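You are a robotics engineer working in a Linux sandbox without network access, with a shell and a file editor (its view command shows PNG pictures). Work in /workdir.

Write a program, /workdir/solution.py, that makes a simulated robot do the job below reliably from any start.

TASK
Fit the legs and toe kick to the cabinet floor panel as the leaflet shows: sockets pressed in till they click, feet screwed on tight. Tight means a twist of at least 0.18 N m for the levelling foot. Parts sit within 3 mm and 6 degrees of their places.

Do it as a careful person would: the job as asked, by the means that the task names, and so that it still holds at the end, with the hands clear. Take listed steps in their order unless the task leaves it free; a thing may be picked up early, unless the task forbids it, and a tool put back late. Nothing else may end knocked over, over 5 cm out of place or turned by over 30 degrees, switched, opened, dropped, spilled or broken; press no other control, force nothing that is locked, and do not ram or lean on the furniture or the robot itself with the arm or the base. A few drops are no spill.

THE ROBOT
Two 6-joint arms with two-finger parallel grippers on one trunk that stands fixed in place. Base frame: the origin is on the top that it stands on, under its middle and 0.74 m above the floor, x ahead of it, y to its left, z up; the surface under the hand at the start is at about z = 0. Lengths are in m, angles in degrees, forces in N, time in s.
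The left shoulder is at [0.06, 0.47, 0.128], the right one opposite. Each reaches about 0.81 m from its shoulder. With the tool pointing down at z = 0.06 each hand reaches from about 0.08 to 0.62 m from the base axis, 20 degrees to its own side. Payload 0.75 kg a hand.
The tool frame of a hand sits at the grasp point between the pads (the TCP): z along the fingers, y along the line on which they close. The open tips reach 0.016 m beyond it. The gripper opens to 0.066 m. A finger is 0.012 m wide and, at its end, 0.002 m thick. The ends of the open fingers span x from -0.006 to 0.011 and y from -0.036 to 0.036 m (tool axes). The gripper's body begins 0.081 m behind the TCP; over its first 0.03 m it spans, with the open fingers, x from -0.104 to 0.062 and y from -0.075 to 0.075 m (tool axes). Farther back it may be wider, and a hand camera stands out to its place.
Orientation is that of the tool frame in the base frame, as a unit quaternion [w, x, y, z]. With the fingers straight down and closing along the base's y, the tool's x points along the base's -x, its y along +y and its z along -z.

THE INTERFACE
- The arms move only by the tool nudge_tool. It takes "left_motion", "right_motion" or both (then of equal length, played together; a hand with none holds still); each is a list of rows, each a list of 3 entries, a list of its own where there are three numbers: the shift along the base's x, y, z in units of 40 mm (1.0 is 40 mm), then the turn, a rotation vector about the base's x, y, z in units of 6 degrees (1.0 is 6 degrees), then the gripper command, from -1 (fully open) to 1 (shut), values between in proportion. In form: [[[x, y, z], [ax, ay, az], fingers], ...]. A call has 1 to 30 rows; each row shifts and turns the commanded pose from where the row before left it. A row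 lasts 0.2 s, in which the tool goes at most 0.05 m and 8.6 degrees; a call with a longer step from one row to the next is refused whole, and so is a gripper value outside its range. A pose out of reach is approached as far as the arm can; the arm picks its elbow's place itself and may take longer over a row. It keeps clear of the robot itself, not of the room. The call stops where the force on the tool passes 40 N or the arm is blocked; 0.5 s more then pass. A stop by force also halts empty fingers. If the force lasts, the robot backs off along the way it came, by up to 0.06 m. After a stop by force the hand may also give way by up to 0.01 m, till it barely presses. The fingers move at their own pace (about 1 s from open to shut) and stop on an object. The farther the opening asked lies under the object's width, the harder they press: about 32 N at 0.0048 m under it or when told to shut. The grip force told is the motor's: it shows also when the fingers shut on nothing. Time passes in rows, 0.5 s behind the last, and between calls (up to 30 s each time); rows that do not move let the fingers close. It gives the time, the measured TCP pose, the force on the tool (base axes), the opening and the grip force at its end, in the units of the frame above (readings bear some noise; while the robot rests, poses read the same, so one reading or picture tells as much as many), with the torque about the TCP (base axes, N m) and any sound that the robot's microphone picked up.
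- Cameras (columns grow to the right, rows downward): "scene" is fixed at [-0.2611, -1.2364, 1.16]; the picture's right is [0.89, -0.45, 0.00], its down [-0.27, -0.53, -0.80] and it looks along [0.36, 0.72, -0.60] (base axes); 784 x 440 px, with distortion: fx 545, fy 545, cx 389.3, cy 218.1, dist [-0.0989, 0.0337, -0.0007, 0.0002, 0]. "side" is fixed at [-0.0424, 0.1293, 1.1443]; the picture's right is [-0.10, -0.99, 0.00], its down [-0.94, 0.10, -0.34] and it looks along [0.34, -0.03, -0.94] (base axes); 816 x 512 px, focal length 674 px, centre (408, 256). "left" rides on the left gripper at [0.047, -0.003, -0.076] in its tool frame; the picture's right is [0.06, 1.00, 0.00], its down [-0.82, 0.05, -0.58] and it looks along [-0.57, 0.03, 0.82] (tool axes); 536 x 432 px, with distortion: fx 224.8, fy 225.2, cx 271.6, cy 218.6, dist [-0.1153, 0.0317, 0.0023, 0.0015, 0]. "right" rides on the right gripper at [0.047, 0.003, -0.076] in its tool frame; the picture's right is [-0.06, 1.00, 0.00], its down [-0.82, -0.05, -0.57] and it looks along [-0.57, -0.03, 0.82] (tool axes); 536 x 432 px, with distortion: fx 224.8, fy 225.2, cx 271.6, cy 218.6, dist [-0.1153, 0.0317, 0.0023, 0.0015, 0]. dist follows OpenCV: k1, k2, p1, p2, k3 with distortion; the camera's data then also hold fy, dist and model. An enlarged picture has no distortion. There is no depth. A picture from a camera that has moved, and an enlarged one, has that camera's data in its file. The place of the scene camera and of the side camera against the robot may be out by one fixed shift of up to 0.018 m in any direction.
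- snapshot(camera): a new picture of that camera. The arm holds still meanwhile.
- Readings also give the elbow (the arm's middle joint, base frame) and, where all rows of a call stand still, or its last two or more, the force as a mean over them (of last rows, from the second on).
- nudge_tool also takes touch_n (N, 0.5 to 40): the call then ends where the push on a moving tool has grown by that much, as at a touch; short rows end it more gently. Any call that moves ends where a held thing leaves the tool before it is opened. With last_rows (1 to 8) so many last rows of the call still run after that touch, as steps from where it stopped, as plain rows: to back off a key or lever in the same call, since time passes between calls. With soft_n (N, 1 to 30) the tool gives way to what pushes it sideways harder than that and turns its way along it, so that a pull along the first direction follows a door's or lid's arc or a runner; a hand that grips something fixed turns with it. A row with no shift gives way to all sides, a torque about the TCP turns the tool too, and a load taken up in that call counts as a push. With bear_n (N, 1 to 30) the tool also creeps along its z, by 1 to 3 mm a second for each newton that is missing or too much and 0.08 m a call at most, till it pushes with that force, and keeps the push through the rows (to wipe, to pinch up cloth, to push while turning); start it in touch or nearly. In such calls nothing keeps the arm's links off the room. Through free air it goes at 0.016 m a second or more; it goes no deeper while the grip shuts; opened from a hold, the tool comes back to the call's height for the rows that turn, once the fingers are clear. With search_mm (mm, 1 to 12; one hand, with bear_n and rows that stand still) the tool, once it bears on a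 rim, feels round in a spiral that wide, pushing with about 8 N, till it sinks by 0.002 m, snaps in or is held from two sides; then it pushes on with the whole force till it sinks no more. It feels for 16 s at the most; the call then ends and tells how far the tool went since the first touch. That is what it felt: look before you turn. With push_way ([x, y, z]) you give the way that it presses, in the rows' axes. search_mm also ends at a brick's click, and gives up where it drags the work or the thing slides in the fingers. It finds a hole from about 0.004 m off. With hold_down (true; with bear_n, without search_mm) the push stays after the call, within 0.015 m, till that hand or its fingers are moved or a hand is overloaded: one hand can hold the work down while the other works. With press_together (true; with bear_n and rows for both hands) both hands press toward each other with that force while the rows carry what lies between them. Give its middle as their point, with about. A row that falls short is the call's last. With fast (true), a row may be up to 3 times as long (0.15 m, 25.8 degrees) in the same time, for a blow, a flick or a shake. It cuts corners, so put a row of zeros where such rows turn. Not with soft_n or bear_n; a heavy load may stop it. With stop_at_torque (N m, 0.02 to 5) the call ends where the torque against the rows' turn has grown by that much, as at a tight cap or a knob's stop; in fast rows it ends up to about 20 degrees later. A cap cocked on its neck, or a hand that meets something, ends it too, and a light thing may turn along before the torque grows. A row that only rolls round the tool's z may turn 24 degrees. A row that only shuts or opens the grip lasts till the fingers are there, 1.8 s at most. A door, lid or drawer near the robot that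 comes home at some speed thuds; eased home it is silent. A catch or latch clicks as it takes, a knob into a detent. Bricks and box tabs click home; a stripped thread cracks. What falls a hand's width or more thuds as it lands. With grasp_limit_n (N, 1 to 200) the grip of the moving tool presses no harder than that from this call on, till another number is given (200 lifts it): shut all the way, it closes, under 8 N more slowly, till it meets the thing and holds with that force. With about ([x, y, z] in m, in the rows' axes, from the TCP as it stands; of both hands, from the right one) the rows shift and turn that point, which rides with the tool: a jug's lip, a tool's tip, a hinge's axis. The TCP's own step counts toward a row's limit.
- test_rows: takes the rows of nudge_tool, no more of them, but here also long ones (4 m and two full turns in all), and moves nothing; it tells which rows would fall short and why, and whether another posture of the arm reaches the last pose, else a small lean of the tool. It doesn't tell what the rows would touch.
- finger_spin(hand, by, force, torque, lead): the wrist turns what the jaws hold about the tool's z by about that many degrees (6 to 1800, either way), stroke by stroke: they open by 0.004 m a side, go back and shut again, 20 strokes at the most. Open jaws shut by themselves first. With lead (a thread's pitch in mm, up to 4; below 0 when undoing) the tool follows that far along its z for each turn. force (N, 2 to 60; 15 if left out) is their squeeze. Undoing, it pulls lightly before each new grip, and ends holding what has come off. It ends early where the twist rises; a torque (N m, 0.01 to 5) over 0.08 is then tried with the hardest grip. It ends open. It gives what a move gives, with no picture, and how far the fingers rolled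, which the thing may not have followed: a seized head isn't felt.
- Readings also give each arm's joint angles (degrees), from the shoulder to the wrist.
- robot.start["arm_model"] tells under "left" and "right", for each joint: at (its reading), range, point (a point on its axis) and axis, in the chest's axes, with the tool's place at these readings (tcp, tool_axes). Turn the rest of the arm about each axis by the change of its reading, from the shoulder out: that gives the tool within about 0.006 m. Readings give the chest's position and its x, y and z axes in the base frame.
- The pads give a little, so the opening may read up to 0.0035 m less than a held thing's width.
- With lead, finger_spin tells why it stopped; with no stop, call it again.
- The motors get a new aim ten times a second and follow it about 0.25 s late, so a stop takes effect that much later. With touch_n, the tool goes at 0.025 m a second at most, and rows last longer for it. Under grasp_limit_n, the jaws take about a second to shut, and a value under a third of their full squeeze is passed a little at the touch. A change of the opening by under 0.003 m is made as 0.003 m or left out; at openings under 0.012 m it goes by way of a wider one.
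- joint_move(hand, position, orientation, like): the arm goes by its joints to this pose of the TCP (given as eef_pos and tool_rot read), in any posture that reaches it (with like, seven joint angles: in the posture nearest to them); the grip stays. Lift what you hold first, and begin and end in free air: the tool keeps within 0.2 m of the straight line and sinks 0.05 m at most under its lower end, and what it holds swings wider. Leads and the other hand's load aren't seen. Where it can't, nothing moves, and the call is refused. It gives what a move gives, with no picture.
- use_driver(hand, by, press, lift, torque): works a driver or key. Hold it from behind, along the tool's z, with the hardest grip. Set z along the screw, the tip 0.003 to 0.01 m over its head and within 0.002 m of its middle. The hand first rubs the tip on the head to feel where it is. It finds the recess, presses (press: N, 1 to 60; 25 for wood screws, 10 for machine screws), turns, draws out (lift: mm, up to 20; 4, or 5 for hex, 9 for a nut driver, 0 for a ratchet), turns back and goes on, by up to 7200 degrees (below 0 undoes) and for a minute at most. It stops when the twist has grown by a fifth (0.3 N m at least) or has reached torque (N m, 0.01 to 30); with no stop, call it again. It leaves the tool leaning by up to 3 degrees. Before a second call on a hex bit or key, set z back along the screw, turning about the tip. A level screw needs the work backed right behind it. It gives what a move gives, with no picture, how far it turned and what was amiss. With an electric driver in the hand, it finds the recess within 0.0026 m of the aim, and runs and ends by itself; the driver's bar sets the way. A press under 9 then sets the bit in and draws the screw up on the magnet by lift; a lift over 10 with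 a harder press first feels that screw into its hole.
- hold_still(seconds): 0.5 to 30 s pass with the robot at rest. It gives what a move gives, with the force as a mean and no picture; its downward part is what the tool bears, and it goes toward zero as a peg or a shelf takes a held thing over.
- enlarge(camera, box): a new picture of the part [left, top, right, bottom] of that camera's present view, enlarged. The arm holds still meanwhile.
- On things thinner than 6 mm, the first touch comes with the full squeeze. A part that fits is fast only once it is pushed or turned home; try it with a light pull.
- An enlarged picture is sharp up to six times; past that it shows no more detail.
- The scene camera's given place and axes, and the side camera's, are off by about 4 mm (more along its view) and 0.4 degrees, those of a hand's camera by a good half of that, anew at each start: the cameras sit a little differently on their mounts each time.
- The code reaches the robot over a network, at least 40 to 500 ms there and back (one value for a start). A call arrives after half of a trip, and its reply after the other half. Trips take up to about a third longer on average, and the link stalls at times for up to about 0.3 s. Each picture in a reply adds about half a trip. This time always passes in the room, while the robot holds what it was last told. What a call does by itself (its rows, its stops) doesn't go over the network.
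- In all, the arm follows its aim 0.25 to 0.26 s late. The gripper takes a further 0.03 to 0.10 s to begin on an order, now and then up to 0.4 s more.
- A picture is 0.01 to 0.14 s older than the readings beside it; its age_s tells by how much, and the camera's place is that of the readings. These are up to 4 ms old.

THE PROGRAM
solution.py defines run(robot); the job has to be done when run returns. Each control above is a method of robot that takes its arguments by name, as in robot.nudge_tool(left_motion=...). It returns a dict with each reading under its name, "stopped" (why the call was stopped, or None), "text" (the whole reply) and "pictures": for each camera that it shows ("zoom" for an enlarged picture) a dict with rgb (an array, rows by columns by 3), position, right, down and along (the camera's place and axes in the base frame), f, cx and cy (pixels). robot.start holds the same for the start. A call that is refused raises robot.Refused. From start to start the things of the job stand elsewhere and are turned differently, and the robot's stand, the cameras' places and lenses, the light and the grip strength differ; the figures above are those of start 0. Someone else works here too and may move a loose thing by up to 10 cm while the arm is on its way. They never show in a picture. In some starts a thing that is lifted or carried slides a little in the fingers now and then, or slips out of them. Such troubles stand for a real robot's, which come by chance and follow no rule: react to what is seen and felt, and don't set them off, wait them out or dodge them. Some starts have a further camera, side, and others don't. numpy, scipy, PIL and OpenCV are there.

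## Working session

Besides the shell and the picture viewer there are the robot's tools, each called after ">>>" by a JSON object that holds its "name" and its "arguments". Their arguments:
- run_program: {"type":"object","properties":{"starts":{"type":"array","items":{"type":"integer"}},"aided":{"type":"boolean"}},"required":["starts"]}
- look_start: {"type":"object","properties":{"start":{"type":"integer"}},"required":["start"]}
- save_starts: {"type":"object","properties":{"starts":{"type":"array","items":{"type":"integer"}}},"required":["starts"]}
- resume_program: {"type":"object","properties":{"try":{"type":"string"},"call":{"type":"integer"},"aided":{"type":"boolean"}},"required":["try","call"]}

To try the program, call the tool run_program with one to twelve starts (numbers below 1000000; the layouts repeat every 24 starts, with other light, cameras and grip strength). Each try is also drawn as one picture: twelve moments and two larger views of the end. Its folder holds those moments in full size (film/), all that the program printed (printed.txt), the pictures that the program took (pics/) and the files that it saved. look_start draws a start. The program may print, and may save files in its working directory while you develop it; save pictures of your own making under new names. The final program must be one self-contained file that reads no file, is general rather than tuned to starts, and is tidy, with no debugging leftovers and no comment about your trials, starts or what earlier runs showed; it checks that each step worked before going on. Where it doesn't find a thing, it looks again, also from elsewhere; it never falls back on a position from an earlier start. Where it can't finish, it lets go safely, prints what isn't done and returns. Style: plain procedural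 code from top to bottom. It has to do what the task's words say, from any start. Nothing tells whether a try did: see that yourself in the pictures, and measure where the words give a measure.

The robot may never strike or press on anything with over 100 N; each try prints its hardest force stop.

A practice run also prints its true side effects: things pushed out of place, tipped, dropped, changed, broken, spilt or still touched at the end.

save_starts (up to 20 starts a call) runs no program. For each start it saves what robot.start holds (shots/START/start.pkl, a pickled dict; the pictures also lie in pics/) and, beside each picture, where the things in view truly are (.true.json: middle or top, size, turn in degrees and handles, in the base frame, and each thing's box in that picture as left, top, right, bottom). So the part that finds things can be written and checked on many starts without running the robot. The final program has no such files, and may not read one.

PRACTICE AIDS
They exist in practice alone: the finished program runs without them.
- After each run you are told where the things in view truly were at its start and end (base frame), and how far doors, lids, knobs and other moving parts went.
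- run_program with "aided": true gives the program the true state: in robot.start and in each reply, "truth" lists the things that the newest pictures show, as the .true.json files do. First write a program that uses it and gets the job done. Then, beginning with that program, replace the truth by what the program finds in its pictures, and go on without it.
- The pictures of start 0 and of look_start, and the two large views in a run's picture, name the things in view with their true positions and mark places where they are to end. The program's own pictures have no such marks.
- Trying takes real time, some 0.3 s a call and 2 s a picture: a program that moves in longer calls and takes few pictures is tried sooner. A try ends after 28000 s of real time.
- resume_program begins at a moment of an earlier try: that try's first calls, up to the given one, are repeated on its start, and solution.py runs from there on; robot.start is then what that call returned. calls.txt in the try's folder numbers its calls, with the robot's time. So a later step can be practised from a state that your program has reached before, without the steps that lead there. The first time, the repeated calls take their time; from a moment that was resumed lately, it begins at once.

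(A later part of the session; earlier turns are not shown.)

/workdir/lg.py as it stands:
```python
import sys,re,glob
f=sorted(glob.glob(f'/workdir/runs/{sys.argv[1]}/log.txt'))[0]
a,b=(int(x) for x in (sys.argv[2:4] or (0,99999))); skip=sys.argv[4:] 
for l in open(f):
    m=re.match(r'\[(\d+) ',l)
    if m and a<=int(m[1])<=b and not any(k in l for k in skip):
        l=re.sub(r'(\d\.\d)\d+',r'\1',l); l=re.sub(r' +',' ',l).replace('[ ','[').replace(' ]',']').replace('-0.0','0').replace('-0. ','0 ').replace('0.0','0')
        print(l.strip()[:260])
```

```bash
cd /workdir; grep -h -E 'inserted (board|clip)|seated (board|clip)' runs/02[678]*/log.txt | cut -c1-130; echo; grep -h -E 'seated (socket|leg)' runs/02[678]*/log.txt | awk '{k=$4; gsub(/[\[\]]/," "); print k, $8}' | sort | awk '{a[$1]=a[$1]" "$2} END{for(k in a)print k,a[k]}'; grep -h 'screwed' runs/02[678]*/log.txt | cut -c1-60
```

```text
[335 588]   inserted clip True True -0.5 misses 0 force 13
[338 591]   seated clip 0 True [ 0.37  0.95 -0.48  0.    0.   -0.01] ([0.377, 0.045, 0.009], -89.0, 0, [0.0, 0.018])
[383 665]   inserted clip True True -0.8 misses 0 force 9
[386 668]   seated clip 1 True [-0.88 -0.78 -0.95  0.    0.    0.03] ([0.377, 0.045, 0.009], -89.0, 0, [0.0, 0.018])
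[407 701]   inserted board True True 0.6 misses 0 force -7
[410 704]   seated board 0 False [ 0.34 -0.36  3.23  0.    0.   -0.08] ([0.377, 0.045, 0.009], -89.0, 0, [0.0, 0.018])
[425 723]   inserted board True False 3.0 misses 0 force 19
[428 726]   seated board 0 False [-0.41  3.25  2.81  0.    0.    0.03] ([0.377, 0.045, 0.009], -89.0, 0, [0.0, 0.018])
[441 742]   inserted board True True 2.5 misses 0 force 16
[444 745]   seated board 0 False [-0.71  4.83  3.23  0.    0.    0.01] ([0.377, 0.045, 0.009], -89.0, 0, [0.0, 0.018])
[456 760]   inserted board True True 2.5 misses 0 force 18
[477 787]   inserted board True True 0.2 misses 0 force 2
[480 790]   seated board 0 False [-2.86 -0.09  3.09  0.    0.   -0.06] ([0.377, 0.045, 0.009], -89.0, 0, [0.0, 0.018])
[493 807]   inserted board True False 2.9 misses 0 force 14
[496 810]   seated board 0 False [-3.61  0.27  3.81  0.    0.    0.16] ([0.377, 0.046, 0.009], -89.0, 0, [0.0, 0.018])
[509 826]   inserted board True False 2.8 misses 0 force 20
[512 829]   seated board 0 False [-3.27  0.04  3.5   0.    0.    0.05] ([0.377, 0.046, 0.009], -89.0, 0, [0.0, 0.018])
[524 845]   inserted board True False 2.7 misses 0 force 20
[527 848]   seated board 0 False [-2.84 -0.92  3.24  0.    0.   -0.16] ([0.377, 0.046, 0.009], -89.0, 0, [0.0, 0.018])
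[539 863]   inserted board True False 2.5 misses 0 force 13
[542 866]   seated board 0 False [-3.44 -0.96  3.43  0.    0.    0.01] ([0.377, 0.046, 0.009], -89.0, 0, [0.0, 0.018])
[558 886]   inserted board True False 3.0 misses 0 force 14
[561 889]   seated board 0 False [-3.56 -0.17  3.58  0.    0.    0.01] ([0.377, 0.046, 0.009], -89.0, 0, [0.0, 0.018])
[573 904]   inserted board True False 3.1 misses 0 force 14
[576 907]   seated board 0 False [-3.71  0.24  3.72  0.    0.    0.03] ([0.377, 0.046, 0.009], -89.0, 0, [0.0, 0.018])
[588 923]   inserted board True False 2.9 misses 0 force 19
[591 925]   seated board 0 False [-2.98 -0.82  3.31  0.    0.   -0.02] ([0.377, 0.046, 0.009], -89.0, 0, [0.0, 0.018])
[606 945]   inserted board True False 2.6 misses 0 force 15
[609 947]   seated board 0 False [-3.91 -0.1   3.38  0.    0.   -0.1 ] ([0.377, 0.046, 0.009], -89.0, 0, [0.0, 0.018])
[448 781]   inserted clip True True -0.9 misses 0 force 9
[451 784]   seated clip 0 True [ 1.19  0.54 -0.94  0.    0.   -0.06] ([0.303, -0.043, 0.009], -1.0, 0, [0.0, 0.018])
[497 864]   inserted clip True True -0.2 misses 0 force 8
[500 867]   seated clip 1 True [-3.32 -3.35 -0.79  0.    0.   -0.38] ([0.301, -0.045, 0.009], -1.0, 0, [0.0, 0.018])
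[518 899]   inserted board True True -0.1 misses 0 force 7
[521 902]   seated board 0 True [ 1.46  0.94 -0.15  0.    0.    0.11] ([0.301, -0.045, 0.009], -1.0, 0, [0.0, 0.018])
[350 657]   inserted clip True True -0.4 misses 0 force 13
[354 660]   seated clip 0 True [-0.5   0.54 -0.53 -0.06  0.    0.35] ([0.368, 0.124, 0.009], -89.0, 0, [0.0, 0.018])
[404 746]   inserted clip True True -0.6 misses 0 force 9
[408 749]   seated clip 1 True [ 1.24 -0.55 -0.95 -0.11  0.06 -0.12] ([0.368, 0.124, 0.009], -89.0, 0, [0.0, 0.018])
[427 783]   inserted board True True -0.7 misses 0 force 5
[431 786]   seated board 0 True [ 0.07  2.19 -0.38 -0.    0.05 -0.3 ] ([0.368, 0.124, 0.009], -89.0, 0, [0.0, 0.018])
[377 708]   inserted clip True True 0.2 misses 0 force 10
[381 712]   seated clip 0 True [-0.5  -0.81 -0.82 -0.04  0.02 -0.06] ([0.342, -0.052, 0.009], -90.0, 0, [0.0, 0.018])
[549 1128]   inserted clip False False 66.1 misses 10 force 2
[385 724]   inserted clip True True -0.5 misses 0 force 11
[389 726]   seated clip 1 True [ 0.02  0.06 -0.32  0.16 -0.    0.34] ([0.319, -0.065, 0.009], 166.0, 0, [0.0, 0.018])
[437 817]   inserted clip True True -0.9 misses 0 force 8
[441 820]   seated clip 0 True [-0.94  0.64 -0.63  0.03  0.11 -0.06] ([0.319, -0.065, 0.009], 166.0, 0, [0.0, 0.018])
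[491 928]   inserted board True True 2.2 misses 0 force 19
[495 932]   seated board 0 True [ 1.86 -0.05  0.81  0.05  0.06  0.16] ([0.319, -0.065, 0.009], 166.0, 0, [0.0, 0.018])

socket  -0.01 -0.05 -0.05 -0.06 -0.09 -0.19 -0.23 -0.3 -0.32 -0.34 -0.5 -1. 0.02 0.12 0.18 0.21 0.22 0.26 0.29 0.32 0.38 0.44 0.46 0.9
leg  -0.03 -0.1 -0.14 -0.25 -0.29 -0.3 -0.31 -0.37 -0.47 -0.94 0.12 0.12 0.16 0.19 0.21 0.3 0.31 0.32 0.35 0.44 0.48 0.52 0.52 0.83
[572 1016]   screwed True 1088 0.8 True ([0.301, -0.045, 0.0
[633 1147]   screwed True 1088 -0.2 True ([0.301, -0.045, 0.
[688 1264]   screwed True 1088 -0.2 True ([0.302, -0.045, 0.
[781 1486]   screwed True 1108 0.3 True ([0.302, -0.045, 0.0
[494 925]   screwed True 1088 0.8 True ([0.368, 0.125, 0.009
[552 1053]   screwed True 1088 0.8 True ([0.368, 0.124, 0.00
[649 1287]   screwed True 1096 0.6 True ([0.368, 0.124, 0.00
[719 1447]   screwed True 1088 1.1 True ([0.368, 0.124, 0.00
[553 1067]   screwed True 1088 -0.3 True ([0.319, -0.064, 0.
[614 1202]   screwed True 1088 -0.1 True ([0.319, -0.064, 0.
[672 1336]   screwed True 1088 -0.4 True ([0.319, -0.064, 0.
[795 1640]   screwed True 1096 0.2 True ([0.319, -0.064, 0.0
```

>>> {"name": "run_program", "arguments": {"starts": [26,33,36,41,44,27,30,31,34,35,43,25], "aided": true}}

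```text
start 26: the program ran to its end; ended at 1625 s after 817 calls; force stops 0; side effects: none; picture: runs/030_start26/film.png
truly, at the start (base frame, m): cabinet floor panel middle [0.317, -0.071, 0.009], turned -178.0 degrees; square leg middle [0.301, -0.5, 0.044], turned 141.0 degrees; square leg middle [0.434, -0.367, 0.044], turned -103.0 degrees; square leg middle [0.271, -0.278, 0.044], turned -10.0 degrees; square leg middle [0.139, -0.327, 0.044], turned -108.0 degrees; toe kick clip middle [0.487, 0.143, 0.015], turned -18.0 degrees; toe kick clip middle [0.605, 0.237, 0.015], turned 70.0 degrees; toe kick board middle [0.401, 0.467, 0.046], turned 35.0 degrees; leg socket middle [0.189, 0.192, 0.018], turned -88.0 degrees; levelling foot middle [0.551, -0.417, 0.018], turned -10.0 degrees; leg socket middle [0.197, 0.311, 0.018], turned 42.0 degrees; levelling foot middle [0.427, -0.48, 0.018], turned 68.0 degrees; leg socket middle [0.333, 0.149, 0.018], turned 61.0 degrees; levelling foot middle [0.448, -0.294, 0.018], turned 108.0 degrees; leg socket middle [0.358, 0.28, 0.018], turned -117.0 degrees; levelling foot middle [0.289, -0.409, 0.018], turned -144.0 degrees
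truly, at the end (base frame, m): cabinet floor panel middle [0.318, -0.072, 0.009], turned -178.0 degrees; square leg middle [0.443, -0.079, 0.068], turned -179.0 degrees; square leg middle [0.193, -0.09, 0.068], turned 1.0 degrees; square leg middle [0.439, 0.031, 0.068], turned -89.0 degrees; square leg middle [0.189, 0.021, 0.068], turned -88.0 degrees; toe kick clip middle [0.193, -0.103, 0.059], turned -180.0 degrees; toe kick clip middle [0.443, -0.092, 0.059], turned 180.0 degrees; toe kick board middle [0.318, -0.133, 0.064], turned -178.0 degrees; leg socket middle [0.443, -0.079, 0.027], turned -88.0 degrees; levelling foot middle [0.189, 0.021, 0.108], turned 81.0 degrees; leg socket middle [0.189, 0.02, 0.027], turned 2.0 degrees; levelling foot middle [0.193, -0.09, 0.108], turned 159.0 degrees; leg socket middle [0.439, 0.031, 0.027], turned 92.0 degrees; levelling foot middle [0.439, 0.031, 0.108], turned 107.0 degrees; leg socket middle [0.193, -0.09, 0.027], turned -178.0 degrees; levelling foot middle [0.443, -0.079, 0.108], turned -99.0 degrees

start 33: the program ran to its end; ended at 1502 s after 766 calls; force stops 0; side effects: none; picture: runs/030_start33/film.png
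truly, at the start (base frame, m): cabinet floor panel middle [0.34, -0.05, 0.009], turned -90.0 degrees; square leg middle [0.202, -0.47, 0.044], turned -32.0 degrees; square leg middle [0.446, -0.285, 0.044], turned 43.0 degrees; square leg middle [0.502, -0.271, 0.044], turned 13.0 degrees; square leg middle [0.054, -0.273, 0.044], turned -107.0 degrees; toe kick clip middle [0.242, 0.196, 0.015], turned 156.0 degrees; toe kick clip middle [0.341, 0.266, 0.015], turned 36.0 degrees; toe kick board middle [0.518, 0.174, 0.046], turned 89.0 degrees; leg socket middle [0.116, 0.141, 0.018], turned 114.0 degrees; levelling foot middle [0.487, -0.395, 0.018], turned 86.0 degrees; leg socket middle [0.139, 0.255, 0.018], turned 3.0 degrees; levelling foot middle [0.32, -0.522, 0.018], turned -17.0 degrees; leg socket middle [0.251, 0.455, 0.018], turned -149.0 degrees; levelling foot middle [0.574, -0.408, 0.018], turned 97.0 degrees; leg socket middle [0.471, 0.468, 0.018], turned 158.0 degrees; levelling foot middle [0.119, -0.184, 0.018], turned 162.0 degrees
truly, at the end (base frame, m): cabinet floor panel middle [0.341, -0.05, 0.009], turned -90.0 degrees; square leg middle [0.354, 0.075, 0.068], turned -91.0 degrees; square leg middle [0.244, 0.075, 0.068], turned 88.0 degrees; square leg middle [0.243, -0.175, 0.068], turned 88.0 degrees; square leg middle [0.353, -0.176, 0.068], turned 179.0 degrees; toe kick clip middle [0.366, 0.074, 0.059], turned -92.0 degrees; toe kick clip middle [0.366, -0.176, 0.059], turned -91.0 degrees; toe kick board middle [0.401, -0.051, 0.064], turned -90.0 degrees; leg socket middle [0.243, -0.175, 0.027], turned 90.0 degrees; levelling foot middle [0.243, -0.175, 0.108], turned 129.0 degrees; leg socket middle [0.353, -0.175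, 0.027], turned 0.0 degrees; levelling foot middle [0.354, 0.075, 0.108], turned 70.0 degrees; leg socket middle [0.354, 0.075, 0.027], turned 180.0 degrees; levelling foot middle [0.353, -0.176, 0.108], turned 139.0 degrees; leg socket middle [0.244, 0.075, 0.027], turned 90.0 degrees; levelling foot middle [0.244, 0.074, 0.108], turned 163.0 degrees

start 36: the program ran to its end; ended at 1313 s after 697 calls; force stops 0; side effects: none; picture: runs/030_start36/film.png
truly, at the start (base frame, m): cabinet floor panel middle [0.378, 0.046, 0.009], turned -89.0 degrees; square leg middle [0.119, -0.212, 0.044], turned -106.0 degrees; square leg middle [0.437, -0.233, 0.044], turned -72.0 degrees; square leg middle [0.18, -0.051, 0.044], turned 76.0 degrees; square leg middle [0.397, -0.179, 0.044], turned 0.0 degrees; toe kick clip middle [0.121, 0.148, 0.015], turned 148.0 degrees; toe kick clip middle [0.533, 0.318, 0.015], turned -27.0 degrees; toe kick board middle [0.38, 0.47, 0.056], turned 0.0 degrees; leg socket middle [0.054, 0.254, 0.018], turned -173.0 degrees; levelling foot middle [0.378, -0.378, 0.018], turned 25.0 degrees; leg socket middle [0.231, 0.279, 0.018], turned -86.0 degrees; levelling foot middle [0.204, -0.317, 0.018], turned -162.0 degrees; leg socket middle [0.373, 0.361, 0.018], turned 110.0 degrees; levelling foot middle [0.284, -0.195, 0.018], turned -101.0 degrees; leg socket middle [0.324, 0.577, 0.018], turned 115.0 degrees; levelling foot middle [0.579, -0.357, 0.018], turned -176.0 degrees
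truly, at the end (base frame, m): cabinet floor panel middle [0.376, 0.046, 0.009], turned -89.0 degrees; square leg middle [0.391, -0.079, 0.068], turned -90.0 degrees; square leg middle [0.386, 0.171, 0.068], turned 90.0 degrees; square leg middle [0.281, -0.081, 0.068], turned 90.0 degrees; square leg middle [0.276, 0.169, 0.068], turned -1.0 degrees; toe kick clip middle [0.398, 0.171, 0.059], turned -91.0 degrees; toe kick clip middle [0.403, -0.079, 0.059], turned -91.0 degrees; toe kick board middle [0.435, 0.046, 0.064], turned -89.0 degrees; leg socket middle [0.281, -0.081, 0.027], turned -179.0 degrees; levelling foot middle [0.386, 0.171, 0.108], turned 157.0 degrees; leg socket middle [0.276, 0.169, 0.027], turned -89.0 degrees; levelling foot middle [0.281, -0.081, 0.108], turned -162.0 degrees; leg socket middle [0.386, 0.171, 0.027], turned 91.0 degrees; levelling foot middle [0.391, -0.079, 0.108], turned -100.0 degrees; leg socket middle [0.391, -0.079, 0.027], turned -89.0 degrees; levelling foot middle [0.276, 0.169, 0.108], turned -135.0 degrees

start 41: the program ran to its end; ended at 1337 s after 708 calls; force stops 0; side effects: none; picture: runs/030_start41/film.png
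truly, at the start (base frame, m): cabinet floor panel middle [0.32, -0.036, 0.009], turned -90.0 degrees; square leg middle [0.498, -0.222, 0.044], turned 11.0 degrees; square leg middle [0.203, -0.415, 0.044], turned 59.0 degrees; square leg middle [0.142, -0.176, 0.044], turned 26.0 degrees; square leg middle [0.466, -0.444, 0.044], turned 172.0 degrees; toe kick clip middle [0.3, 0.47, 0.015], turned -94.0 degrees; toe kick clip middle [0.436, 0.249, 0.015], turned 168.0 degrees; toe kick board middle [0.38, 0.37, 0.056], turned 0.0 degrees; leg socket middle [0.086, 0.146, 0.018], turned 40.0 degrees; levelling foot middle [0.345, -0.276, 0.018], turned -2.0 degrees; leg socket middle [0.251, 0.18, 0.018], turned 173.0 degrees; levelling foot middle [0.303, -0.471, 0.018], turned -98.0 degrees; leg socket middle [0.356, 0.204, 0.018], turned -84.0 degrees; levelling foot middle [0.427, -0.376, 0.018], turned 9.0 degrees; leg socket middle [0.312, 0.309, 0.018], turned -90.0 degrees; levelling foot middle [0.587, -0.264, 0.018], turned -80.0 degrees
truly, at the end (base frame, m): cabinet floor panel middle [0.321, -0.036, 0.009], turned -90.0 degrees; square leg middle [0.332, -0.161, 0.068], turned 88.0 degrees; square leg middle [0.333, 0.089, 0.068], turned 88.0 degrees; square leg middle [0.223, 0.09, 0.068], turned 88.0 degrees; square leg middle [0.222, -0.16, 0.068], turned -92.0 degrees; toe kick clip middle [0.345, -0.161, 0.059], turned -91.0 degrees; toe kick clip middle [0.346, 0.089, 0.059], turned -92.0 degrees; toe kick board middle [0.379, -0.036, 0.064], turned -90.0 degrees; leg socket middle [0.332, -0.161, 0.027], turned 90.0 degrees; levelling foot middle [0.222, -0.16, 0.108], turned -4.0 degrees; leg socket middle [0.223, 0.09, 0.027], turned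 180.0 degrees; levelling foot middle [0.332, -0.161, 0.108], turned -55.0 degrees; leg socket middle [0.333, 0.089, 0.027], turned -90.0 degrees; levelling foot middle [0.333, 0.089, 0.108], turned 144.0 degrees; leg socket middle [0.222, -0.16, 0.027], turned 90.0 degrees; levelling foot middle [0.223, 0.09, 0.108], turned 54.0 degrees

start 44: the program ran to its end; ended at 1533 s after 759 calls; force stops 0; side effects: none; picture: runs/030_start44/film.png
truly, at the start (base frame, m): cabinet floor panel middle [0.341, 0.048, 0.009], turned -91.0 degrees; square leg middle [0.148, -0.221, 0.044], turned 140.0 degrees; square leg middle [0.084, -0.265, 0.044], turned -171.0 degrees; square leg middle [0.523, 0.036, 0.044], turned -57.0 degrees; square leg middle [0.203, -0.163, 0.044], turned -144.0 degrees; toe kick clip middle [0.497, 0.308, 0.015], turned 136.0 degrees; toe kick clip middle [0.496, 0.397, 0.015], turned -126.0 degrees; toe kick board middle [0.38, 0.47, 0.056], turned 0.0 degrees; leg socket middle [0.145, 0.251, 0.018], turned -100.0 degrees; levelling foot middle [0.364, -0.464, 0.018], turned -47.0 degrees; leg socket middle [0.269, 0.273, 0.018], turned -172.0 degrees; levelling foot middle [0.59, -0.171, 0.018], turned 178.0 degrees; leg socket middle [0.336, 0.588, 0.018], turned -6.0 degrees; levelling foot middle [0.279, -0.177, 0.018], turned -98.0 degrees; leg socket middle [0.396, 0.292, 0.018], turned 0.0 degrees; levelling foot middle [0.387, -0.265, 0.018], turned 130.0 degrees
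truly, at the end (base frame, m): cabinet floor panel middle [0.342, 0.048, 0.009], turned -91.0 degrees; square leg middle [0.243, -0.076, 0.068], turned 178.0 degrees; square leg middle [0.353, -0.077, 0.068], turned 178.0 degrees; square leg middle [0.356, 0.173, 0.068], turned -93.0 degrees; square leg middle [0.246, 0.174, 0.068], turned 177.0 degrees; toe kick clip middle [0.368, 0.172, 0.059], turned -92.0 degrees; toe kick clip middle [0.365, -0.077, 0.059], turned -92.0 degrees; toe kick board middle [0.402, 0.047, 0.064], turned -91.0 degrees; leg socket middle [0.246, 0.174, 0.027], turned -91.0 degrees; levelling foot middle [0.353, -0.077, 0.108], turned -4.0 degrees; leg socket middle [0.356, 0.173, 0.027], turned 179.0 degrees; levelling foot middle [0.246, 0.174, 0.108], turned 176.0 degrees; leg socket middle [0.353, -0.077, 0.027], turned -91.0 degrees; levelling foot middle [0.356, 0.173, 0.108], turned -14.0 degrees; leg socket middle [0.243, -0.076, 0.027], turned -91.0 degrees; levelling foot middle [0.243, -0.076, 0.108], turned 129.0 degrees

start 27: the program ran to its end; ended at 1380 s after 773 calls; force stops 0; side effects: none; picture: runs/030_start27/film.png
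truly, at the start (base frame, m): cabinet floor panel middle [0.341, -0.03, 0.009], turned -90.0 degrees; square leg middle [0.328, -0.534, 0.044], turned -78.0 degrees; square leg middle [0.228, -0.551, 0.044], turned -146.0 degrees; square leg middle [0.157, -0.147, 0.044], turned -103.0 degrees; square leg middle [0.467, -0.258, 0.044], turned 14.0 degrees; toe kick clip middle [0.211, 0.217, 0.015], turned -44.0 degrees; toe kick clip middle [0.592, 0.273, 0.015], turned 8.0 degrees; toe kick board middle [0.38, 0.37, 0.056], turned 0.0 degrees; leg socket middle [0.146, -0.058, 0.018], turned -123.0 degrees; levelling foot middle [0.051, -0.223, 0.018], turned -70.0 degrees; leg socket middle [0.361, 0.484, 0.018], turned -153.0 degrees; levelling foot middle [0.426, -0.395, 0.018], turned 79.0 degrees; leg socket middle [0.435, 0.193, 0.018], turned 65.0 degrees; levelling foot middle [0.296, -0.328, 0.018], turned -33.0 degrees; leg socket middle [0.313, 0.302, 0.018], turned -81.0 degrees; levelling foot middle [0.248, -0.459, 0.018], turned 147.0 degrees
truly, at the end (base frame, m): cabinet floor panel middle [0.34, -0.028, 0.009], turned -90.0 degrees; square leg middle [0.243, -0.154, 0.068], turned 0.0 degrees; square leg middle [0.353, -0.153, 0.068], turned -1.0 degrees; square leg middle [0.351, 0.097, 0.068], turned -91.0 degrees; square leg middle [0.241, 0.096, 0.068], turned -91.0 degrees; toe kick clip middle [0.364, 0.096, 0.059], turned -93.0 degrees; toe kick clip middle [0.365, -0.154, 0.059], turned -93.0 degrees; toe kick board middle [0.397, -0.017, 0.064], turned -90.0 degrees; leg socket middle [0.351, 0.097, 0.027], turned -90.0 degrees; levelling foot middle [0.243, -0.154, 0.108], turned -114.0 degrees; leg socket middle [0.241, 0.096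, 0.027], turned -180.0 degrees; levelling foot middle [0.351, 0.097, 0.108], turned 124.0 degrees; leg socket middle [0.353, -0.153, 0.027], turned 0.0 degrees; levelling foot middle [0.241, 0.097, 0.108], turned -34.0 degrees; leg socket middle [0.243, -0.154, 0.027], turned 90.0 degrees; levelling foot middle [0.352, -0.153, 0.108], turned -168.0 degrees

start 30: the program ran to its end; ended at 1490 s after 735 calls; force stops 0; side effects: none; picture: runs/030_start30/film.png
truly, at the start (base frame, m): cabinet floor panel middle [0.345, 0.022, 0.009], turned 92.0 degrees; square leg middle [0.09, -0.274, 0.044], turned 159.0 degrees; square leg middle [0.524, -0.193, 0.044], turned -27.0 degrees; square leg middle [0.163, -0.189, 0.044], turned -13.0 degrees; square leg middle [0.526, -0.25, 0.044], turned 175.0 degrees; toe kick clip middle [0.126, 0.15, 0.015], turned -17.0 degrees; toe kick clip middle [0.472, 0.28, 0.015], turned -115.0 degrees; toe kick board middle [0.38, 0.47, 0.056], turned 0.0 degrees; leg socket middle [0.368, 0.344, 0.018], turned 156.0 degrees; levelling foot middle [0.331, -0.283, 0.018], turned -161.0 degrees; leg socket middle [0.237, 0.378, 0.018], turned 173.0 degrees; levelling foot middle [0.199, -0.388, 0.018], turned -8.0 degrees; leg socket middle [0.341, 0.246, 0.018], turned -16.0 degrees; levelling foot middle [0.423, -0.222, 0.018], turned -21.0 degrees; leg socket middle [0.183, 0.276, 0.018], turned 127.0 degrees; levelling foot middle [0.491, -0.345, 0.018], turned -3.0 degrees
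truly, at the end (base frame, m): cabinet floor panel middle [0.347, 0.022, 0.009], turned 91.0 degrees; square leg middle [0.448, -0.101, 0.068], turned 91.0 degrees; square leg middle [0.441, 0.15, 0.068], turned 91.0 degrees; square leg middle [0.338, -0.103, 0.068], turned 0.0 degrees; square leg middle [0.332, 0.147, 0.068], turned 180.0 degrees; toe kick clip middle [0.319, 0.147, 0.059], turned 90.0 degrees; toe kick clip middle [0.325, -0.103, 0.059], turned 90.0 degrees; toe kick board middle [0.288, 0.021, 0.064], turned 92.0 degrees; leg socket middle [0.448, -0.1, 0.027], turned -179.0 degrees; levelling foot middle [0.338, -0.103, 0.108], turned -160.0 degrees; leg socket middle [0.332, 0.147, 0.027], turned -179.0 degrees; levelling foot middle [0.332, 0.147, 0.108], turned -55.0 degrees; leg socket middle [0.442, 0.149, 0.027], turned 1.0 degrees; levelling foot middle [0.448, -0.101, 0.108], turned -20.0 degrees; leg socket middle [0.338, -0.103, 0.027], turned 91.0 degrees; levelling foot middle [0.441, 0.149, 0.108], turned -45.0 degrees

start 31: the program ran to its end; ended at 1311 s after 766 calls; force stops 0; side effects: none; picture: runs/030_start31/film.png
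truly, at the start (base frame, m): cabinet floor panel middle [0.34, 0.1, 0.009], turned -90.0 degrees; square leg middle [0.214, -0.351, 0.044], turned -178.0 degrees; square leg middle [0.355, -0.117, 0.044], turned -54.0 degrees; square leg middle [0.521, -0.07, 0.044], turned 44.0 degrees; square leg middle [0.467, -0.144, 0.044], turned -154.0 degrees; toe kick clip middle [0.263, 0.392, 0.015], turned 23.0 degrees; toe kick clip middle [0.521, 0.169, 0.015], turned -8.0 degrees; toe kick board middle [0.307, 0.662, 0.046], turned -165.0 degrees; leg socket middle [0.509, 0.45, 0.018], turned 171.0 degrees; levelling foot middle [0.356, -0.374, 0.018], turned 114.0 degrees; leg socket middle [0.238, 0.503, 0.018], turned -57.0 degrees; levelling foot middle [0.124, -0.063, 0.018], turned 62.0 degrees; leg socket middle [0.462, 0.365, 0.018], turned -114.0 degrees; levelling foot middle [0.477, -0.255, 0.018], turned 19.0 degrees; leg socket middle [0.129, 0.241, 0.018], turned -27.0 degrees; levelling foot middle [0.343, -0.223, 0.018], turned -16.0 degrees
truly, at the end (base frame, m): cabinet floor panel middle [0.34, 0.099, 0.009], turned -90.0 degrees; square leg middle [0.242, 0.224, 0.068], turned -91.0 degrees; square leg middle [0.352, -0.026, 0.068], turned -2.0 degrees; square leg middle [0.352, 0.224, 0.068], turned 89.0 degrees; square leg middle [0.242, -0.026, 0.068], turned -91.0 degrees; toe kick clip middle [0.365, 0.224, 0.059], turned -91.0 degrees; toe kick clip middle [0.365, -0.026, 0.059], turned -92.0 degrees; toe kick board middle [0.399, 0.099, 0.064], turned -90.0 degrees; leg socket middle [0.242, -0.026, 0.027], turned 90.0 degrees; levelling foot middle [0.242, 0.224, 0.108], turned 67.0 degrees; leg socket middle [0.242, 0.224,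 0.027], turned -90.0 degrees; levelling foot middle [0.352, 0.224, 0.108], turned 105.0 degrees; leg socket middle [0.352, -0.026, 0.027], turned -180.0 degrees; levelling foot middle [0.352, -0.026, 0.108], turned 19.0 degrees; leg socket middle [0.352, 0.224, 0.027], turned 0.0 degrees; levelling foot middle [0.242, -0.026, 0.108], turned -18.0 degrees

start 34: the program ran to its end; ended at 1937 s after 849 calls; force stops 0; side effects: none; picture: runs/030_start34/film.png
truly, at the start (base frame, m): cabinet floor panel middle [0.293, 0.052, 0.009], turned 180.0 degrees; square leg middle [0.367, -0.301, 0.044], turned -21.0 degrees; square leg middle [0.442, -0.138, 0.044], turned -42.0 degrees; square leg middle [0.201, -0.137, 0.044], turned 33.0 degrees; square leg middle [0.206, -0.255, 0.044], turned 119.0 degrees; toe kick clip middle [0.419, 0.339, 0.015], turned -146.0 degrees; toe kick clip middle [0.387, 0.239, 0.015], turned -81.0 degrees; toe kick board middle [0.423, 0.513, 0.046], turned -2.0 degrees; leg socket middle [0.173, 0.278, 0.018], turned 95.0 degrees; levelling foot middle [0.199, -0.377, 0.018], turned -108.0 degrees; leg socket middle [0.216, 0.438, 0.018], turned -153.0 degrees; levelling foot middle [0.347, -0.162, 0.018], turned -136.0 degrees; leg socket middle [0.297, 0.279, 0.018], turned -117.0 degrees; levelling foot middle [0.536, -0.363, 0.018], turned -61.0 degrees; leg socket middle [0.511, 0.396, 0.018], turned 64.0 degrees; levelling foot middle [0.418, -0.408, 0.018], turned -13.0 degrees
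truly, at the end (base frame, m): cabinet floor panel middle [0.292, 0.052, 0.009], turned -180.0 degrees; square leg middle [0.417, 0.15, 0.068], turned 89.0 degrees; square leg middle [0.167, 0.039, 0.068], turned -1.0 degrees; square leg middle [0.417, 0.041, 0.068], turned 89.0 degrees; square leg middle [0.166, 0.149, 0.068], turned 179.0 degrees; toe kick clip middle [0.166, 0.026, 0.059], turned 178.0 degrees; toe kick clip middle [0.416, 0.028, 0.059], turned 177.0 degrees; toe kick board middle [0.29, -0.008, 0.064], turned -180.0 degrees; leg socket middle [0.416, 0.151, 0.027], turned 90.0 degrees; levelling foot middle [0.417, 0.041, 0.108], turned 24.0 degrees; leg socket middle [0.417, 0.041, 0.027], turned -90.0 degrees; levelling foot middle [0.167, 0.039, 0.108], turned -92.0 degrees; leg socket middle [0.167, 0.039, 0.027], turned -180.0 degrees; levelling foot middle [0.166, 0.149, 0.108], turned 27.0 degrees; leg socket middle [0.167, 0.149, 0.027], turned 0.0 degrees; levelling foot middle [0.417, 0.15, 0.108], turned 123.0 degrees

start 35: the program ran to its end; ended at 1445 s after 730 calls; force stops 0; side effects: none; picture: runs/030_start35/film.png
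truly, at the start (base frame, m): cabinet floor panel middle [0.34, 0.1, 0.009], turned -90.0 degrees; square leg middle [0.102, 0.084, 0.044], turned 102.0 degrees; square leg middle [0.042, -0.14, 0.044], turned 141.0 degrees; square leg middle [0.517, 0.033, 0.044], turned -40.0 degrees; square leg middle [0.159, 0.162, 0.044], turned 153.0 degrees; toe kick clip middle [0.524, 0.363, 0.015], turned 2.0 degrees; toe kick clip middle [0.472, 0.439, 0.015], turned -80.0 degrees; toe kick board middle [0.372, 0.577, 0.046], turned -16.0 degrees; leg socket middle [0.243, 0.383, 0.018], turned -151.0 degrees; levelling foot middle [0.222, -0.273, 0.018], turned -143.0 degrees; leg socket middle [0.454, 0.358, 0.018], turned 92.0 degrees; levelling foot middle [0.307, -0.235, 0.018], turned -97.0 degrees; leg socket middle [0.345, 0.326, 0.018], turned -115.0 degrees; levelling foot middle [0.347, -0.335, 0.018], turned -132.0 degrees; leg socket middle [0.343, 0.447, 0.018], turned -128.0 degrees; levelling foot middle [0.466, -0.191, 0.018], turned -113.0 degrees
truly, at the end (base frame, m): cabinet floor panel middle [0.339, 0.101, 0.009], turned -90.0 degrees; square leg middle [0.24, -0.023, 0.068], turned 89.0 degrees; square leg middle [0.35, -0.024, 0.068], turned 178.0 degrees; square leg middle [0.352, 0.226, 0.068], turned -2.0 degrees; square leg middle [0.242, 0.227, 0.068], turned 179.0 degrees; toe kick clip middle [0.363, -0.024, 0.059], turned -91.0 degrees; toe kick clip middle [0.365, 0.226, 0.059], turned -92.0 degrees; toe kick board middle [0.398, 0.1, 0.064], turned -90.0 degrees; leg socket middle [0.352, 0.226, 0.027], turned 180.0 degrees; levelling foot middle [0.35, -0.024, 0.108], turned -147.0 degrees; leg socket middle [0.35, -0.024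, 0.027], turned 90.0 degrees; levelling foot middle [0.24, -0.023, 0.108], turned -54.0 degrees; leg socket middle [0.24, -0.023, 0.027], turned 180.0 degrees; levelling foot middle [0.242, 0.227, 0.108], turned 136.0 degrees; leg socket middle [0.242, 0.227, 0.027], turned 180.0 degrees; levelling foot middle [0.352, 0.226, 0.108], turned 155.0 degrees

start 43: the program ran to its end; ended at 1530 s after 671 calls; force stops 0; side effects: none; picture: runs/030_start43/film.png
truly, at the start (base frame, m): cabinet floor panel middle [0.359, 0.131, 0.009], turned -91.0 degrees; square leg middle [0.1, -0.055, 0.044], turned 3.0 degrees; square leg middle [0.528, -0.105, 0.044], turned -176.0 degrees; square leg middle [0.125, 0.039, 0.044], turned -165.0 degrees; square leg middle [0.238, -0.103, 0.044], turned 73.0 degrees; toe kick clip middle [0.454, 0.425, 0.015], turned 165.0 degrees; toe kick clip middle [0.349, 0.365, 0.015], turned -54.0 degrees; toe kick board middle [0.38, 0.57, 0.056], turned 0.0 degrees; leg socket middle [0.533, 0.651, 0.018], turned 13.0 degrees; levelling foot middle [0.064, -0.154, 0.018], turned -28.0 degrees; leg socket middle [0.154, 0.209, 0.018], turned -40.0 degrees; levelling foot middle [0.23, -0.337, 0.018], turned 11.0 degrees; leg socket middle [0.607, 0.507, 0.018], turned 131.0 degrees; levelling foot middle [0.459, -0.113, 0.018], turned 172.0 degrees; leg socket middle [0.282, 0.486, 0.018], turned -75.0 degrees; levelling foot middle [0.335, -0.188, 0.018], turned 95.0 degrees
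truly, at the end (base frame, m): cabinet floor panel middle [0.362, 0.132, 0.009], turned -91.0 degrees; square leg middle [0.266, 0.258, 0.068], turned -2.0 degrees; square leg middle [0.372, 0.007, 0.068], turned -92.0 degrees; square leg middle [0.376, 0.257, 0.068], turned -93.0 degrees; square leg middle [0.262, 0.008, 0.068], turned 87.0 degrees; toe kick clip middle [0.388, 0.256, 0.059], turned -93.0 degrees; toe kick clip middle [0.384, 0.006, 0.059], turned -93.0 degrees; toe kick board middle [0.421, 0.129, 0.064], turned -91.0 degrees; leg socket middle [0.262, 0.008, 0.027], turned -1.0 degrees; levelling foot middle [0.372, 0.007, 0.108], turned -73.0 degrees; leg socket middle [0.266, 0.258, 0.027], turned -1.0 degrees; levelling foot middle [0.266, 0.258, 0.108], turned 55.0 degrees; leg socket middle [0.372, 0.007, 0.027], turned -91.0 degrees; levelling foot middle [0.376, 0.257, 0.108], turned -147.0 degrees; leg socket middle [0.376, 0.257, 0.027], turned 179.0 degrees; levelling foot middle [0.262, 0.008, 0.108], turned 136.0 degrees

start 25: the program ran to its end; ended at 1337 s after 698 calls; force stops 0; side effects: none; picture: runs/030_start25/film.png
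truly, at the start (base frame, m): cabinet floor panel middle [0.34, 0.15, 0.009], turned -90.0 degrees; square leg middle [0.229, -0.166, 0.044], turned -93.0 degrees; square leg middle [0.506, -0.209, 0.044], turned 114.0 degrees; square leg middle [0.417, -0.09, 0.044], turned -104.0 degrees; square leg middle [0.158, 0.13, 0.044], turned -31.0 degrees; toe kick clip middle [0.505, 0.376, 0.015], turned -176.0 degrees; toe kick clip middle [0.43, 0.383, 0.015], turned -89.0 degrees; toe kick board middle [0.413, 0.644, 0.046], turned -5.0 degrees; leg socket middle [0.536, 0.487, 0.018], turned 30.0 degrees; levelling foot middle [0.305, -0.248, 0.018], turned -122.0 degrees; leg socket middle [0.215, 0.404, 0.018], turned -165.0 degrees; levelling foot middle [0.499, -0.085, 0.018], turned 1.0 degrees; leg socket middle [0.33, 0.399, 0.018], turned 140.0 degrees; levelling foot middle [0.278, -0.071, 0.018], turned -155.0 degrees; leg socket middle [0.271, 0.52, 0.018], turned -91.0 degrees; levelling foot middle [0.419, -0.273, 0.018], turned -30.0 degrees
truly, at the end (base frame, m): cabinet floor panel middle [0.342, 0.15, 0.009], turned -90.0 degrees; square leg middle [0.355, 0.275, 0.068], turned -1.0 degrees; square leg middle [0.354, 0.025, 0.068], turned 179.0 degrees; square leg middle [0.245, 0.275, 0.068], turned -92.0 degrees; square leg middle [0.245, 0.025, 0.068], turned -91.0 degrees; toe kick clip middle [0.367, 0.025, 0.059], turned -91.0 degrees; toe kick clip middle [0.367, 0.275, 0.059], turned -91.0 degrees; toe kick board middle [0.402, 0.15, 0.064], turned -90.0 degrees; leg socket middle [0.244, 0.275, 0.027], turned 0.0 degrees; levelling foot middle [0.245, 0.025, 0.108], turned -77.0 degrees; leg socket middle [0.245, 0.025, 0.027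], turned 90.0 degrees; levelling foot middle [0.354, 0.025, 0.108], turned 4.0 degrees; leg socket middle [0.354, 0.275, 0.027], turned 90.0 degrees; levelling foot middle [0.245, 0.275, 0.108], turned -159.0 degrees; leg socket middle [0.354, 0.025, 0.027], turned -180.0 degrees; levelling foot middle [0.355, 0.275, 0.108], turned 56.0 degrees
```

```bash
cd /workdir; sort -k2 -n mon.txt | tail -1; sort -k3 -n mon.txt | tail -1; ls runs/030_start27 | grep -v -E '^ck' | tr '\n' ' '; echo; for d in runs/030_*; do echo "== $d $(cat $d/printed.txt | head -3)"; grep -E 'lost|failed|dropped|sweep|look again|no plan|seated board|False' $d/log.txt | grep -v -E 'panel False|seated foot' | cut -c1-120 | head -14; done
```

```text
calls.txt film film.png log.txt moves.pkl o141_held.png o160_held.png o186_held.png o205_held.png o222_seen.png o403_held.png o448_seen.png o484_held.png o493_seen.png o543_seen.png o595_left.png o630_left.png o633_seen.png o674_seen.png o709_seen.png pics printed.txt solution.py views229.pkl views455.pkl views72.pkl 
== runs/030_start25 
[196 367]   failed to fit
[403 707] lost board [ 0.42  0.66 -0.  ]
[403 707] look again at [ 0.42  0.66 -0.  ]
[436 772]   seated board 0 True [ 0.41  0.1   1.64 -0.02  0.14 -0.37] ([0.342, 0.151, 0.009], -90.0, 0, [0.0, 0.018])
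== runs/030_start26 
[490 867]   seated board 0 True [ 3.   -0.46  0.5   0.02  0.05 -0.09] ([0.317, -0.072, 0.009], -178.0, 0, [0.0, 0.018])
== runs/030_start27 
[65 143] look again at [ 0.23 -0.55 -0.  ]
[222 407] lost leg [ 0.16 -0.14 -0.  ]
[222 407] look again at [ 0.16 -0.14 -0.  ]
[448 757] lost board [0.38 0.39 0.01]
[448 757] look again at [0.38 0.39 0.  ]
[481 827]   failed to fit
[520 882]   seated board 0 True [ 0.01  0.46  0.7  -0.01 -0.11  0.07] ([0.34, -0.029, 0.009], -89.0, 0, [0.0, 0.018])
== runs/030_start30 
[113 244] lost socket [ 0.37  0.35 -0.  ]
[113 244] look again at [ 0.37  0.35 -0.  ]
[428 809]   failed to fit
[429 812] lost board [0.38 0.48 0.11]
[429 812] checkpoint dropped
[429 812] look again at [0.38 0.48 0.  ]
[479 908]   seated board 0 True [ 1.33 -1.05 -0.37 -0.01 -0.04  0.07] ([0.346, 0.023, 0.009], 92.0, 0, [0.0, 0.018])
== runs/030_start31 
[404 649]   inserted clip False False 67.4 misses 10 force 3
[443 694]   inserted clip False False 67.7 misses 10 force 5
[447 699]   failed to fit
[519 809]   seated board 0 True [ 0.12  2.39  2.09  0.01 -0.02  0.07] ([0.34, 0.099, 0.009], -90.0, 0, [0.0, 0.018])
== runs/030_start33 
[299 540] lost leg [ 0.21 -0.47  0.  ]
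[299 540] look again at [ 0.21 -0.47  0.  ]
[309 572] lost leg [ 0.21 -0.47  0.  ]
[309 572] look again at [ 0.21 -0.47  0.  ]
[326 616] lost leg [ 0.21 -0.47  0.  ]
[326 616] look again at [ 0.21 -0.47  0.  ]
[496 931]   seated board 0 True [-0.17  0.77  0.54  0.   -0.01 -0.49] ([0.341, -0.05, 0.009], -90.0, 0, [0.0, 0.018])
== runs/030_start34 
[64 178] lost socket [ 0.17  0.28 -0.  ]
[64 178] look again at [ 0.17  0.28 -0.  ]
[170 374] lost socket [ 0.21  0.44 -0.  ]
[170 374] look again at [ 0.21  0.44 -0.  ]
[177 397] sweep again
[434 916]   failed to fit
[486 1019] lost board [0.42 0.52 0.  ]
[486 1019] look again at [0.42 0.52 0.  ]
[518 1088]   seated board 0 True [ 1.87 -1.95  0.31 -0.02  0.04  0.15] ([0.292, 0.052, 0.009], -180.0, 0, [0.0, 0.018])
[778 1709] lost foot [0.41 0.04 0.1 ]
[778 1709] look again at [0.41 0.04 0.  ]
== runs/030_start35 
[62 149] look again at [0.75 0.8  0.  ]
[70 181] look again at [ 0.75 -0.74  0.  ]
[78 205] sweep again
[439 803]   seated board 0 True [-0.64 -2.67  1.1  -0.02 -0.05  0.21] ([0.339, 0.101, 0.009], -90.0, 0, [0.0, 0.018])
== runs/030_start36 
[64 147] look again at [ 0.33  0.58 -0.  ]
[443 766]   seated board 0 True [ 0.87 -0.68  1.35 -0.03 -0.11  0.32] ([0.376, 0.046, 0.009], -89.0, 0, [0.0, 0.018])
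== runs/030_start41 
[440 774]   seated board 0 True [-0.77  2.1  -0.74  0.01  0.   -0.06] ([0.32, -0.036, 0.009], -90.0, 0, [0.0, 0.018])
== runs/030_start43 
[88 222] lost socket [ 0.28  0.49 -0.  ]
[88 222] look again at [ 0.28  0.49 -0.  ]
[383 783]   seated board 0 True [ 0.57  1.93  1.82  0.   -0.01 -0.11] ([0.361, 0.133, 0.009], -91.0, 0, [0.0, 0.018])
== runs/030_start44 
[61 142] look again at [ 0.76 -0.05  0.  ]
[68 171] look again at [ 0.75 -0.67 -0.  ]
[75 191] look again at [ 0.75  0.8  -0.  ]
[83 216] look again at [ 0.75 -0.74 -0.  ]
[91 239] sweep again
[130 324] look again at [ 0.43 -0.12  0.02]
[493 920]   seated board 0 True [ 1.11 -0.07 -0.45 -0.02 -0.11 -0.2 ] ([0.342, 0.048, 0.009], -91.0, 0, [0.0, 0.018])
[614 1191] lost foot [ 0.28 -0.18 -0.  ]
[614 1191] look again at [ 0.28 -0.18 -0.  ]sort: cannot read: mon.txt: No such file or directory
sort: cannot read: mon.txt: No such file or directory
```

```bash
cd /workdir; python lg.py 030_start27 440 530 settle checkpoint 'in far' | cut -c1-200 | head -70
```

```text
[440 745] in held [-0.5 -0.9 -0.9 0.2 -0.1 -0.1] [-4.3 -0.7 14.7] [-0.9 1.6 0.9 0 -0.5 -0.1] 6.0
[441 746] inserted clip True True -1.0 misses 0 force 12
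[444 749] left 1.4 [-0.2 0.5 0.2 0 0.5 -0.2] ([0.3, -0.1, 0], -90, 1, [0, 0])
[445 749] panel True 1.0 0.7 [-0.9 -0.3 -0.2 0. 0 0] [0.5 0.2 0.6 0.1 0.1 0.2]
[445 749] seated clip 1 True [0.3 0 -0.1 0 0 -0.4] ([0.3, 0, 0], -89.0, 0, [0, 0])
[445 749] plan board 6.4 6.4 left 16 [0.3 0.3 0] [0.4 0 0]
[448 757] seen board 0.7 [0.5 0.2 0.5 0 -0.3 179.8]
[448 757] lost board [0.3 0.3 0]
[448 757] look again at [0.3 0.3 0.]
[455 773] found [('board', np.float64(1.2), [0.3, 0.3, 0]), ('board', np.float64(1.1), [0.3, 0.3, 0]), ('board', np.float64(0.9), [0.4, 0.3, 0]), ('board', np.float64(0.9), [0.4, 0.3, 0]), ('board', n
[455 773] plan board 7.3 6.7 left 0 [0.3 0.3 0] [0.2 0 0]
[457 782] seen board 1.1 [1.0 0.9 0.3 0 0 0]
[461 787] gap 15.6 [-1.4 -1.1 -1.2 0.6 0.3 0.1]
[465 800] load 1.1 [-0.5 0.7 -0.8 -0.6 0.3 -0.1] 15.6
[467 802] down [-0.8 0.5 -0.7 0.1 0 0]
[470 805] left 1.1 [0.7 0.5 0.7 -0.4 -0.2 -0.1] ([0.2, 0, 0], -179.0, 0, [0, 0.1])
[470 805] plan board 3.0 3.0 right 0 [0.2 0. 0] [0.4 0 0]
[473 815] seen board 1.1 [1.4 0.4 -0.2 0. 0 0.2]
[476 818] gap 15.6 [1.2 0.6 0.1 0.3 0 0.2]
[478 824] panel True 1.0 0.6 [1.0 -0.4 1.4 0. 0 -0.1] [0.3 0.3 0.6 0.2 0.1 0.2]
[480 827] load 0.9 [-0.4 0 -0.6 1.5 -0.1 0.3] 15.6
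[481 827] panel False 0.9 0.9 [-0.4 0 0.2 0 0 0] [0.4 2.4 0.4 0.2 0.2 0.3]
[481 827] failed to fit
[484 834] load 1.1 [0.7 -1.9 2.8 4.4 -0.2 -0.1] 15.6
[487 838] down [0.7 1.8 3.8 0.4 0 0]
[490 841] left 0.8 [0.2 0.6 -0.4 -0.3 0 -0.2] ([0.1, 0, 0], -90, 0, [0, 0])
[490 841] plan board 4.0 6.9 right 0 [0.1 0 0.] [0.4 0 0]
[493 850] seen board 0.8 [0.1 -0.8 0.4 0 0. 0]
[495 853] gap 15.6 [-0.1 -0.3 -0.7 -0.3 0 0.1]
[497 857] panel True 1.0 0.6 [0.4 0.2 -0.4 0 0 0] [0.3 0.7 0.5 0.2 0.2 0.2]
[499 860] load 0.9 [0.2 0 -0.1 0.5 0.1 -0.1] 15.6
[500 860] panel False 1.0 0.7 [0 -0.7 0.2 0 0 -0.1] [0.3 0.5 0.4 0.2 0.2 0.3]
[507 868] in near [-0.2 0.1 12.1 -0.1 -0.3 -0.1] [15.2 20.6 0.6] [-0.1 0.3 -0.4 0.1 0.9 0] 3.0
[508 869] in near [-1.6 -0.3 12.4 -0.2 -0.1 0] [-2.4 -1.6 -6.5] [-0.2 0.6 -0.4 0 0.6 0] 3.0
[509 871] in near [-0.7 -0.2 12.3 -0.2 -0.2 0] [-0.2 0.5 -3.9] [-0.1 0.8 -0.3 -0.1 0.4 -0.1] 3.0
[510 872] in near [1.4 1.0 11.8 0 -0.8 0] [7.0 9.7 0.4] [-0.2 1.1 -0.3 0 0.9 -0.2] 3.0
[511 873] in near [0.3 0.3 11.6 -0.1 -0.5 0] [1.8 4.2 -0.6] [-0.2 1.3 -0.2 0 0.7 -0.3] 3.0
[512 874] in near [-1.6 -0.6 10.6 -0.3 -0.1 0] [-2.3 -1.8 -2.5] [-0.2 1.5 -0.2 0 0.6 -0.3] 3.0
[513 875] in near [-1.8 -1.0 8.3 -0.5 0 0] [-10.1 -12.6 -4.9] [-0.2 1.6 -0.1 -0.2 0.2 -0.4] 3.0
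[514 877] in held [-0.7 0.7 -0.4 -0.1 -0.3 0.1] [9.5 14.5 6.3] [-0.4 1.0 0.6 0.3 0 0] 7.8
[515 878] in held [-0.6 1.3 -0.5 0.3 -0.6 0.1] [7.6 12.3 11.0] [-0.6 2.0 0.3 0.3 0 0] 7.9
[516 879] inserted board True True -0.5 misses 0 force 8
[519 882] left 0.9 [-0.4 0.6 0.7 -0.3 0.7 0] ([0.3, 0, 0], -90, 0, [0, 0.1])
[520 882] panel True 0.9 0.5 [0 2.3 0 0 0 0] [0.2 0.3 0.3 0.2 0.1 0.1]
[520 882] seated board 0 True [0 0.4 0.7 0 -0.1 0] ([0.3, 0, 0], -89.0, 0, [0, 0])
[520 882] plan foot 0 0 right 0 [0.2 -0.4 0.] [0.3 -0.1 0.1]
[522 889] seen foot 0.9 [-0.1 0.4 -0.7 0 0 -0.]
[524 892] gap 50.8 [0 1.2 0 0.1 0 0]
[526 896] panel True 0.9 0.6 [-0.3 -1.3 -0.3 0 0. 0.1] [0.2 0.2 0.5 0.1 0.1 0.1]
[528 898] load 0.9 [-1.2 0.8 0.1 -0.5 0.3 0.] 50.8
[529 898] panel False 1.0 0.5 [0.1 -0.1 0 0 0 0] [0.3 0.2 0.7 0.1 0.2 0.1]
```

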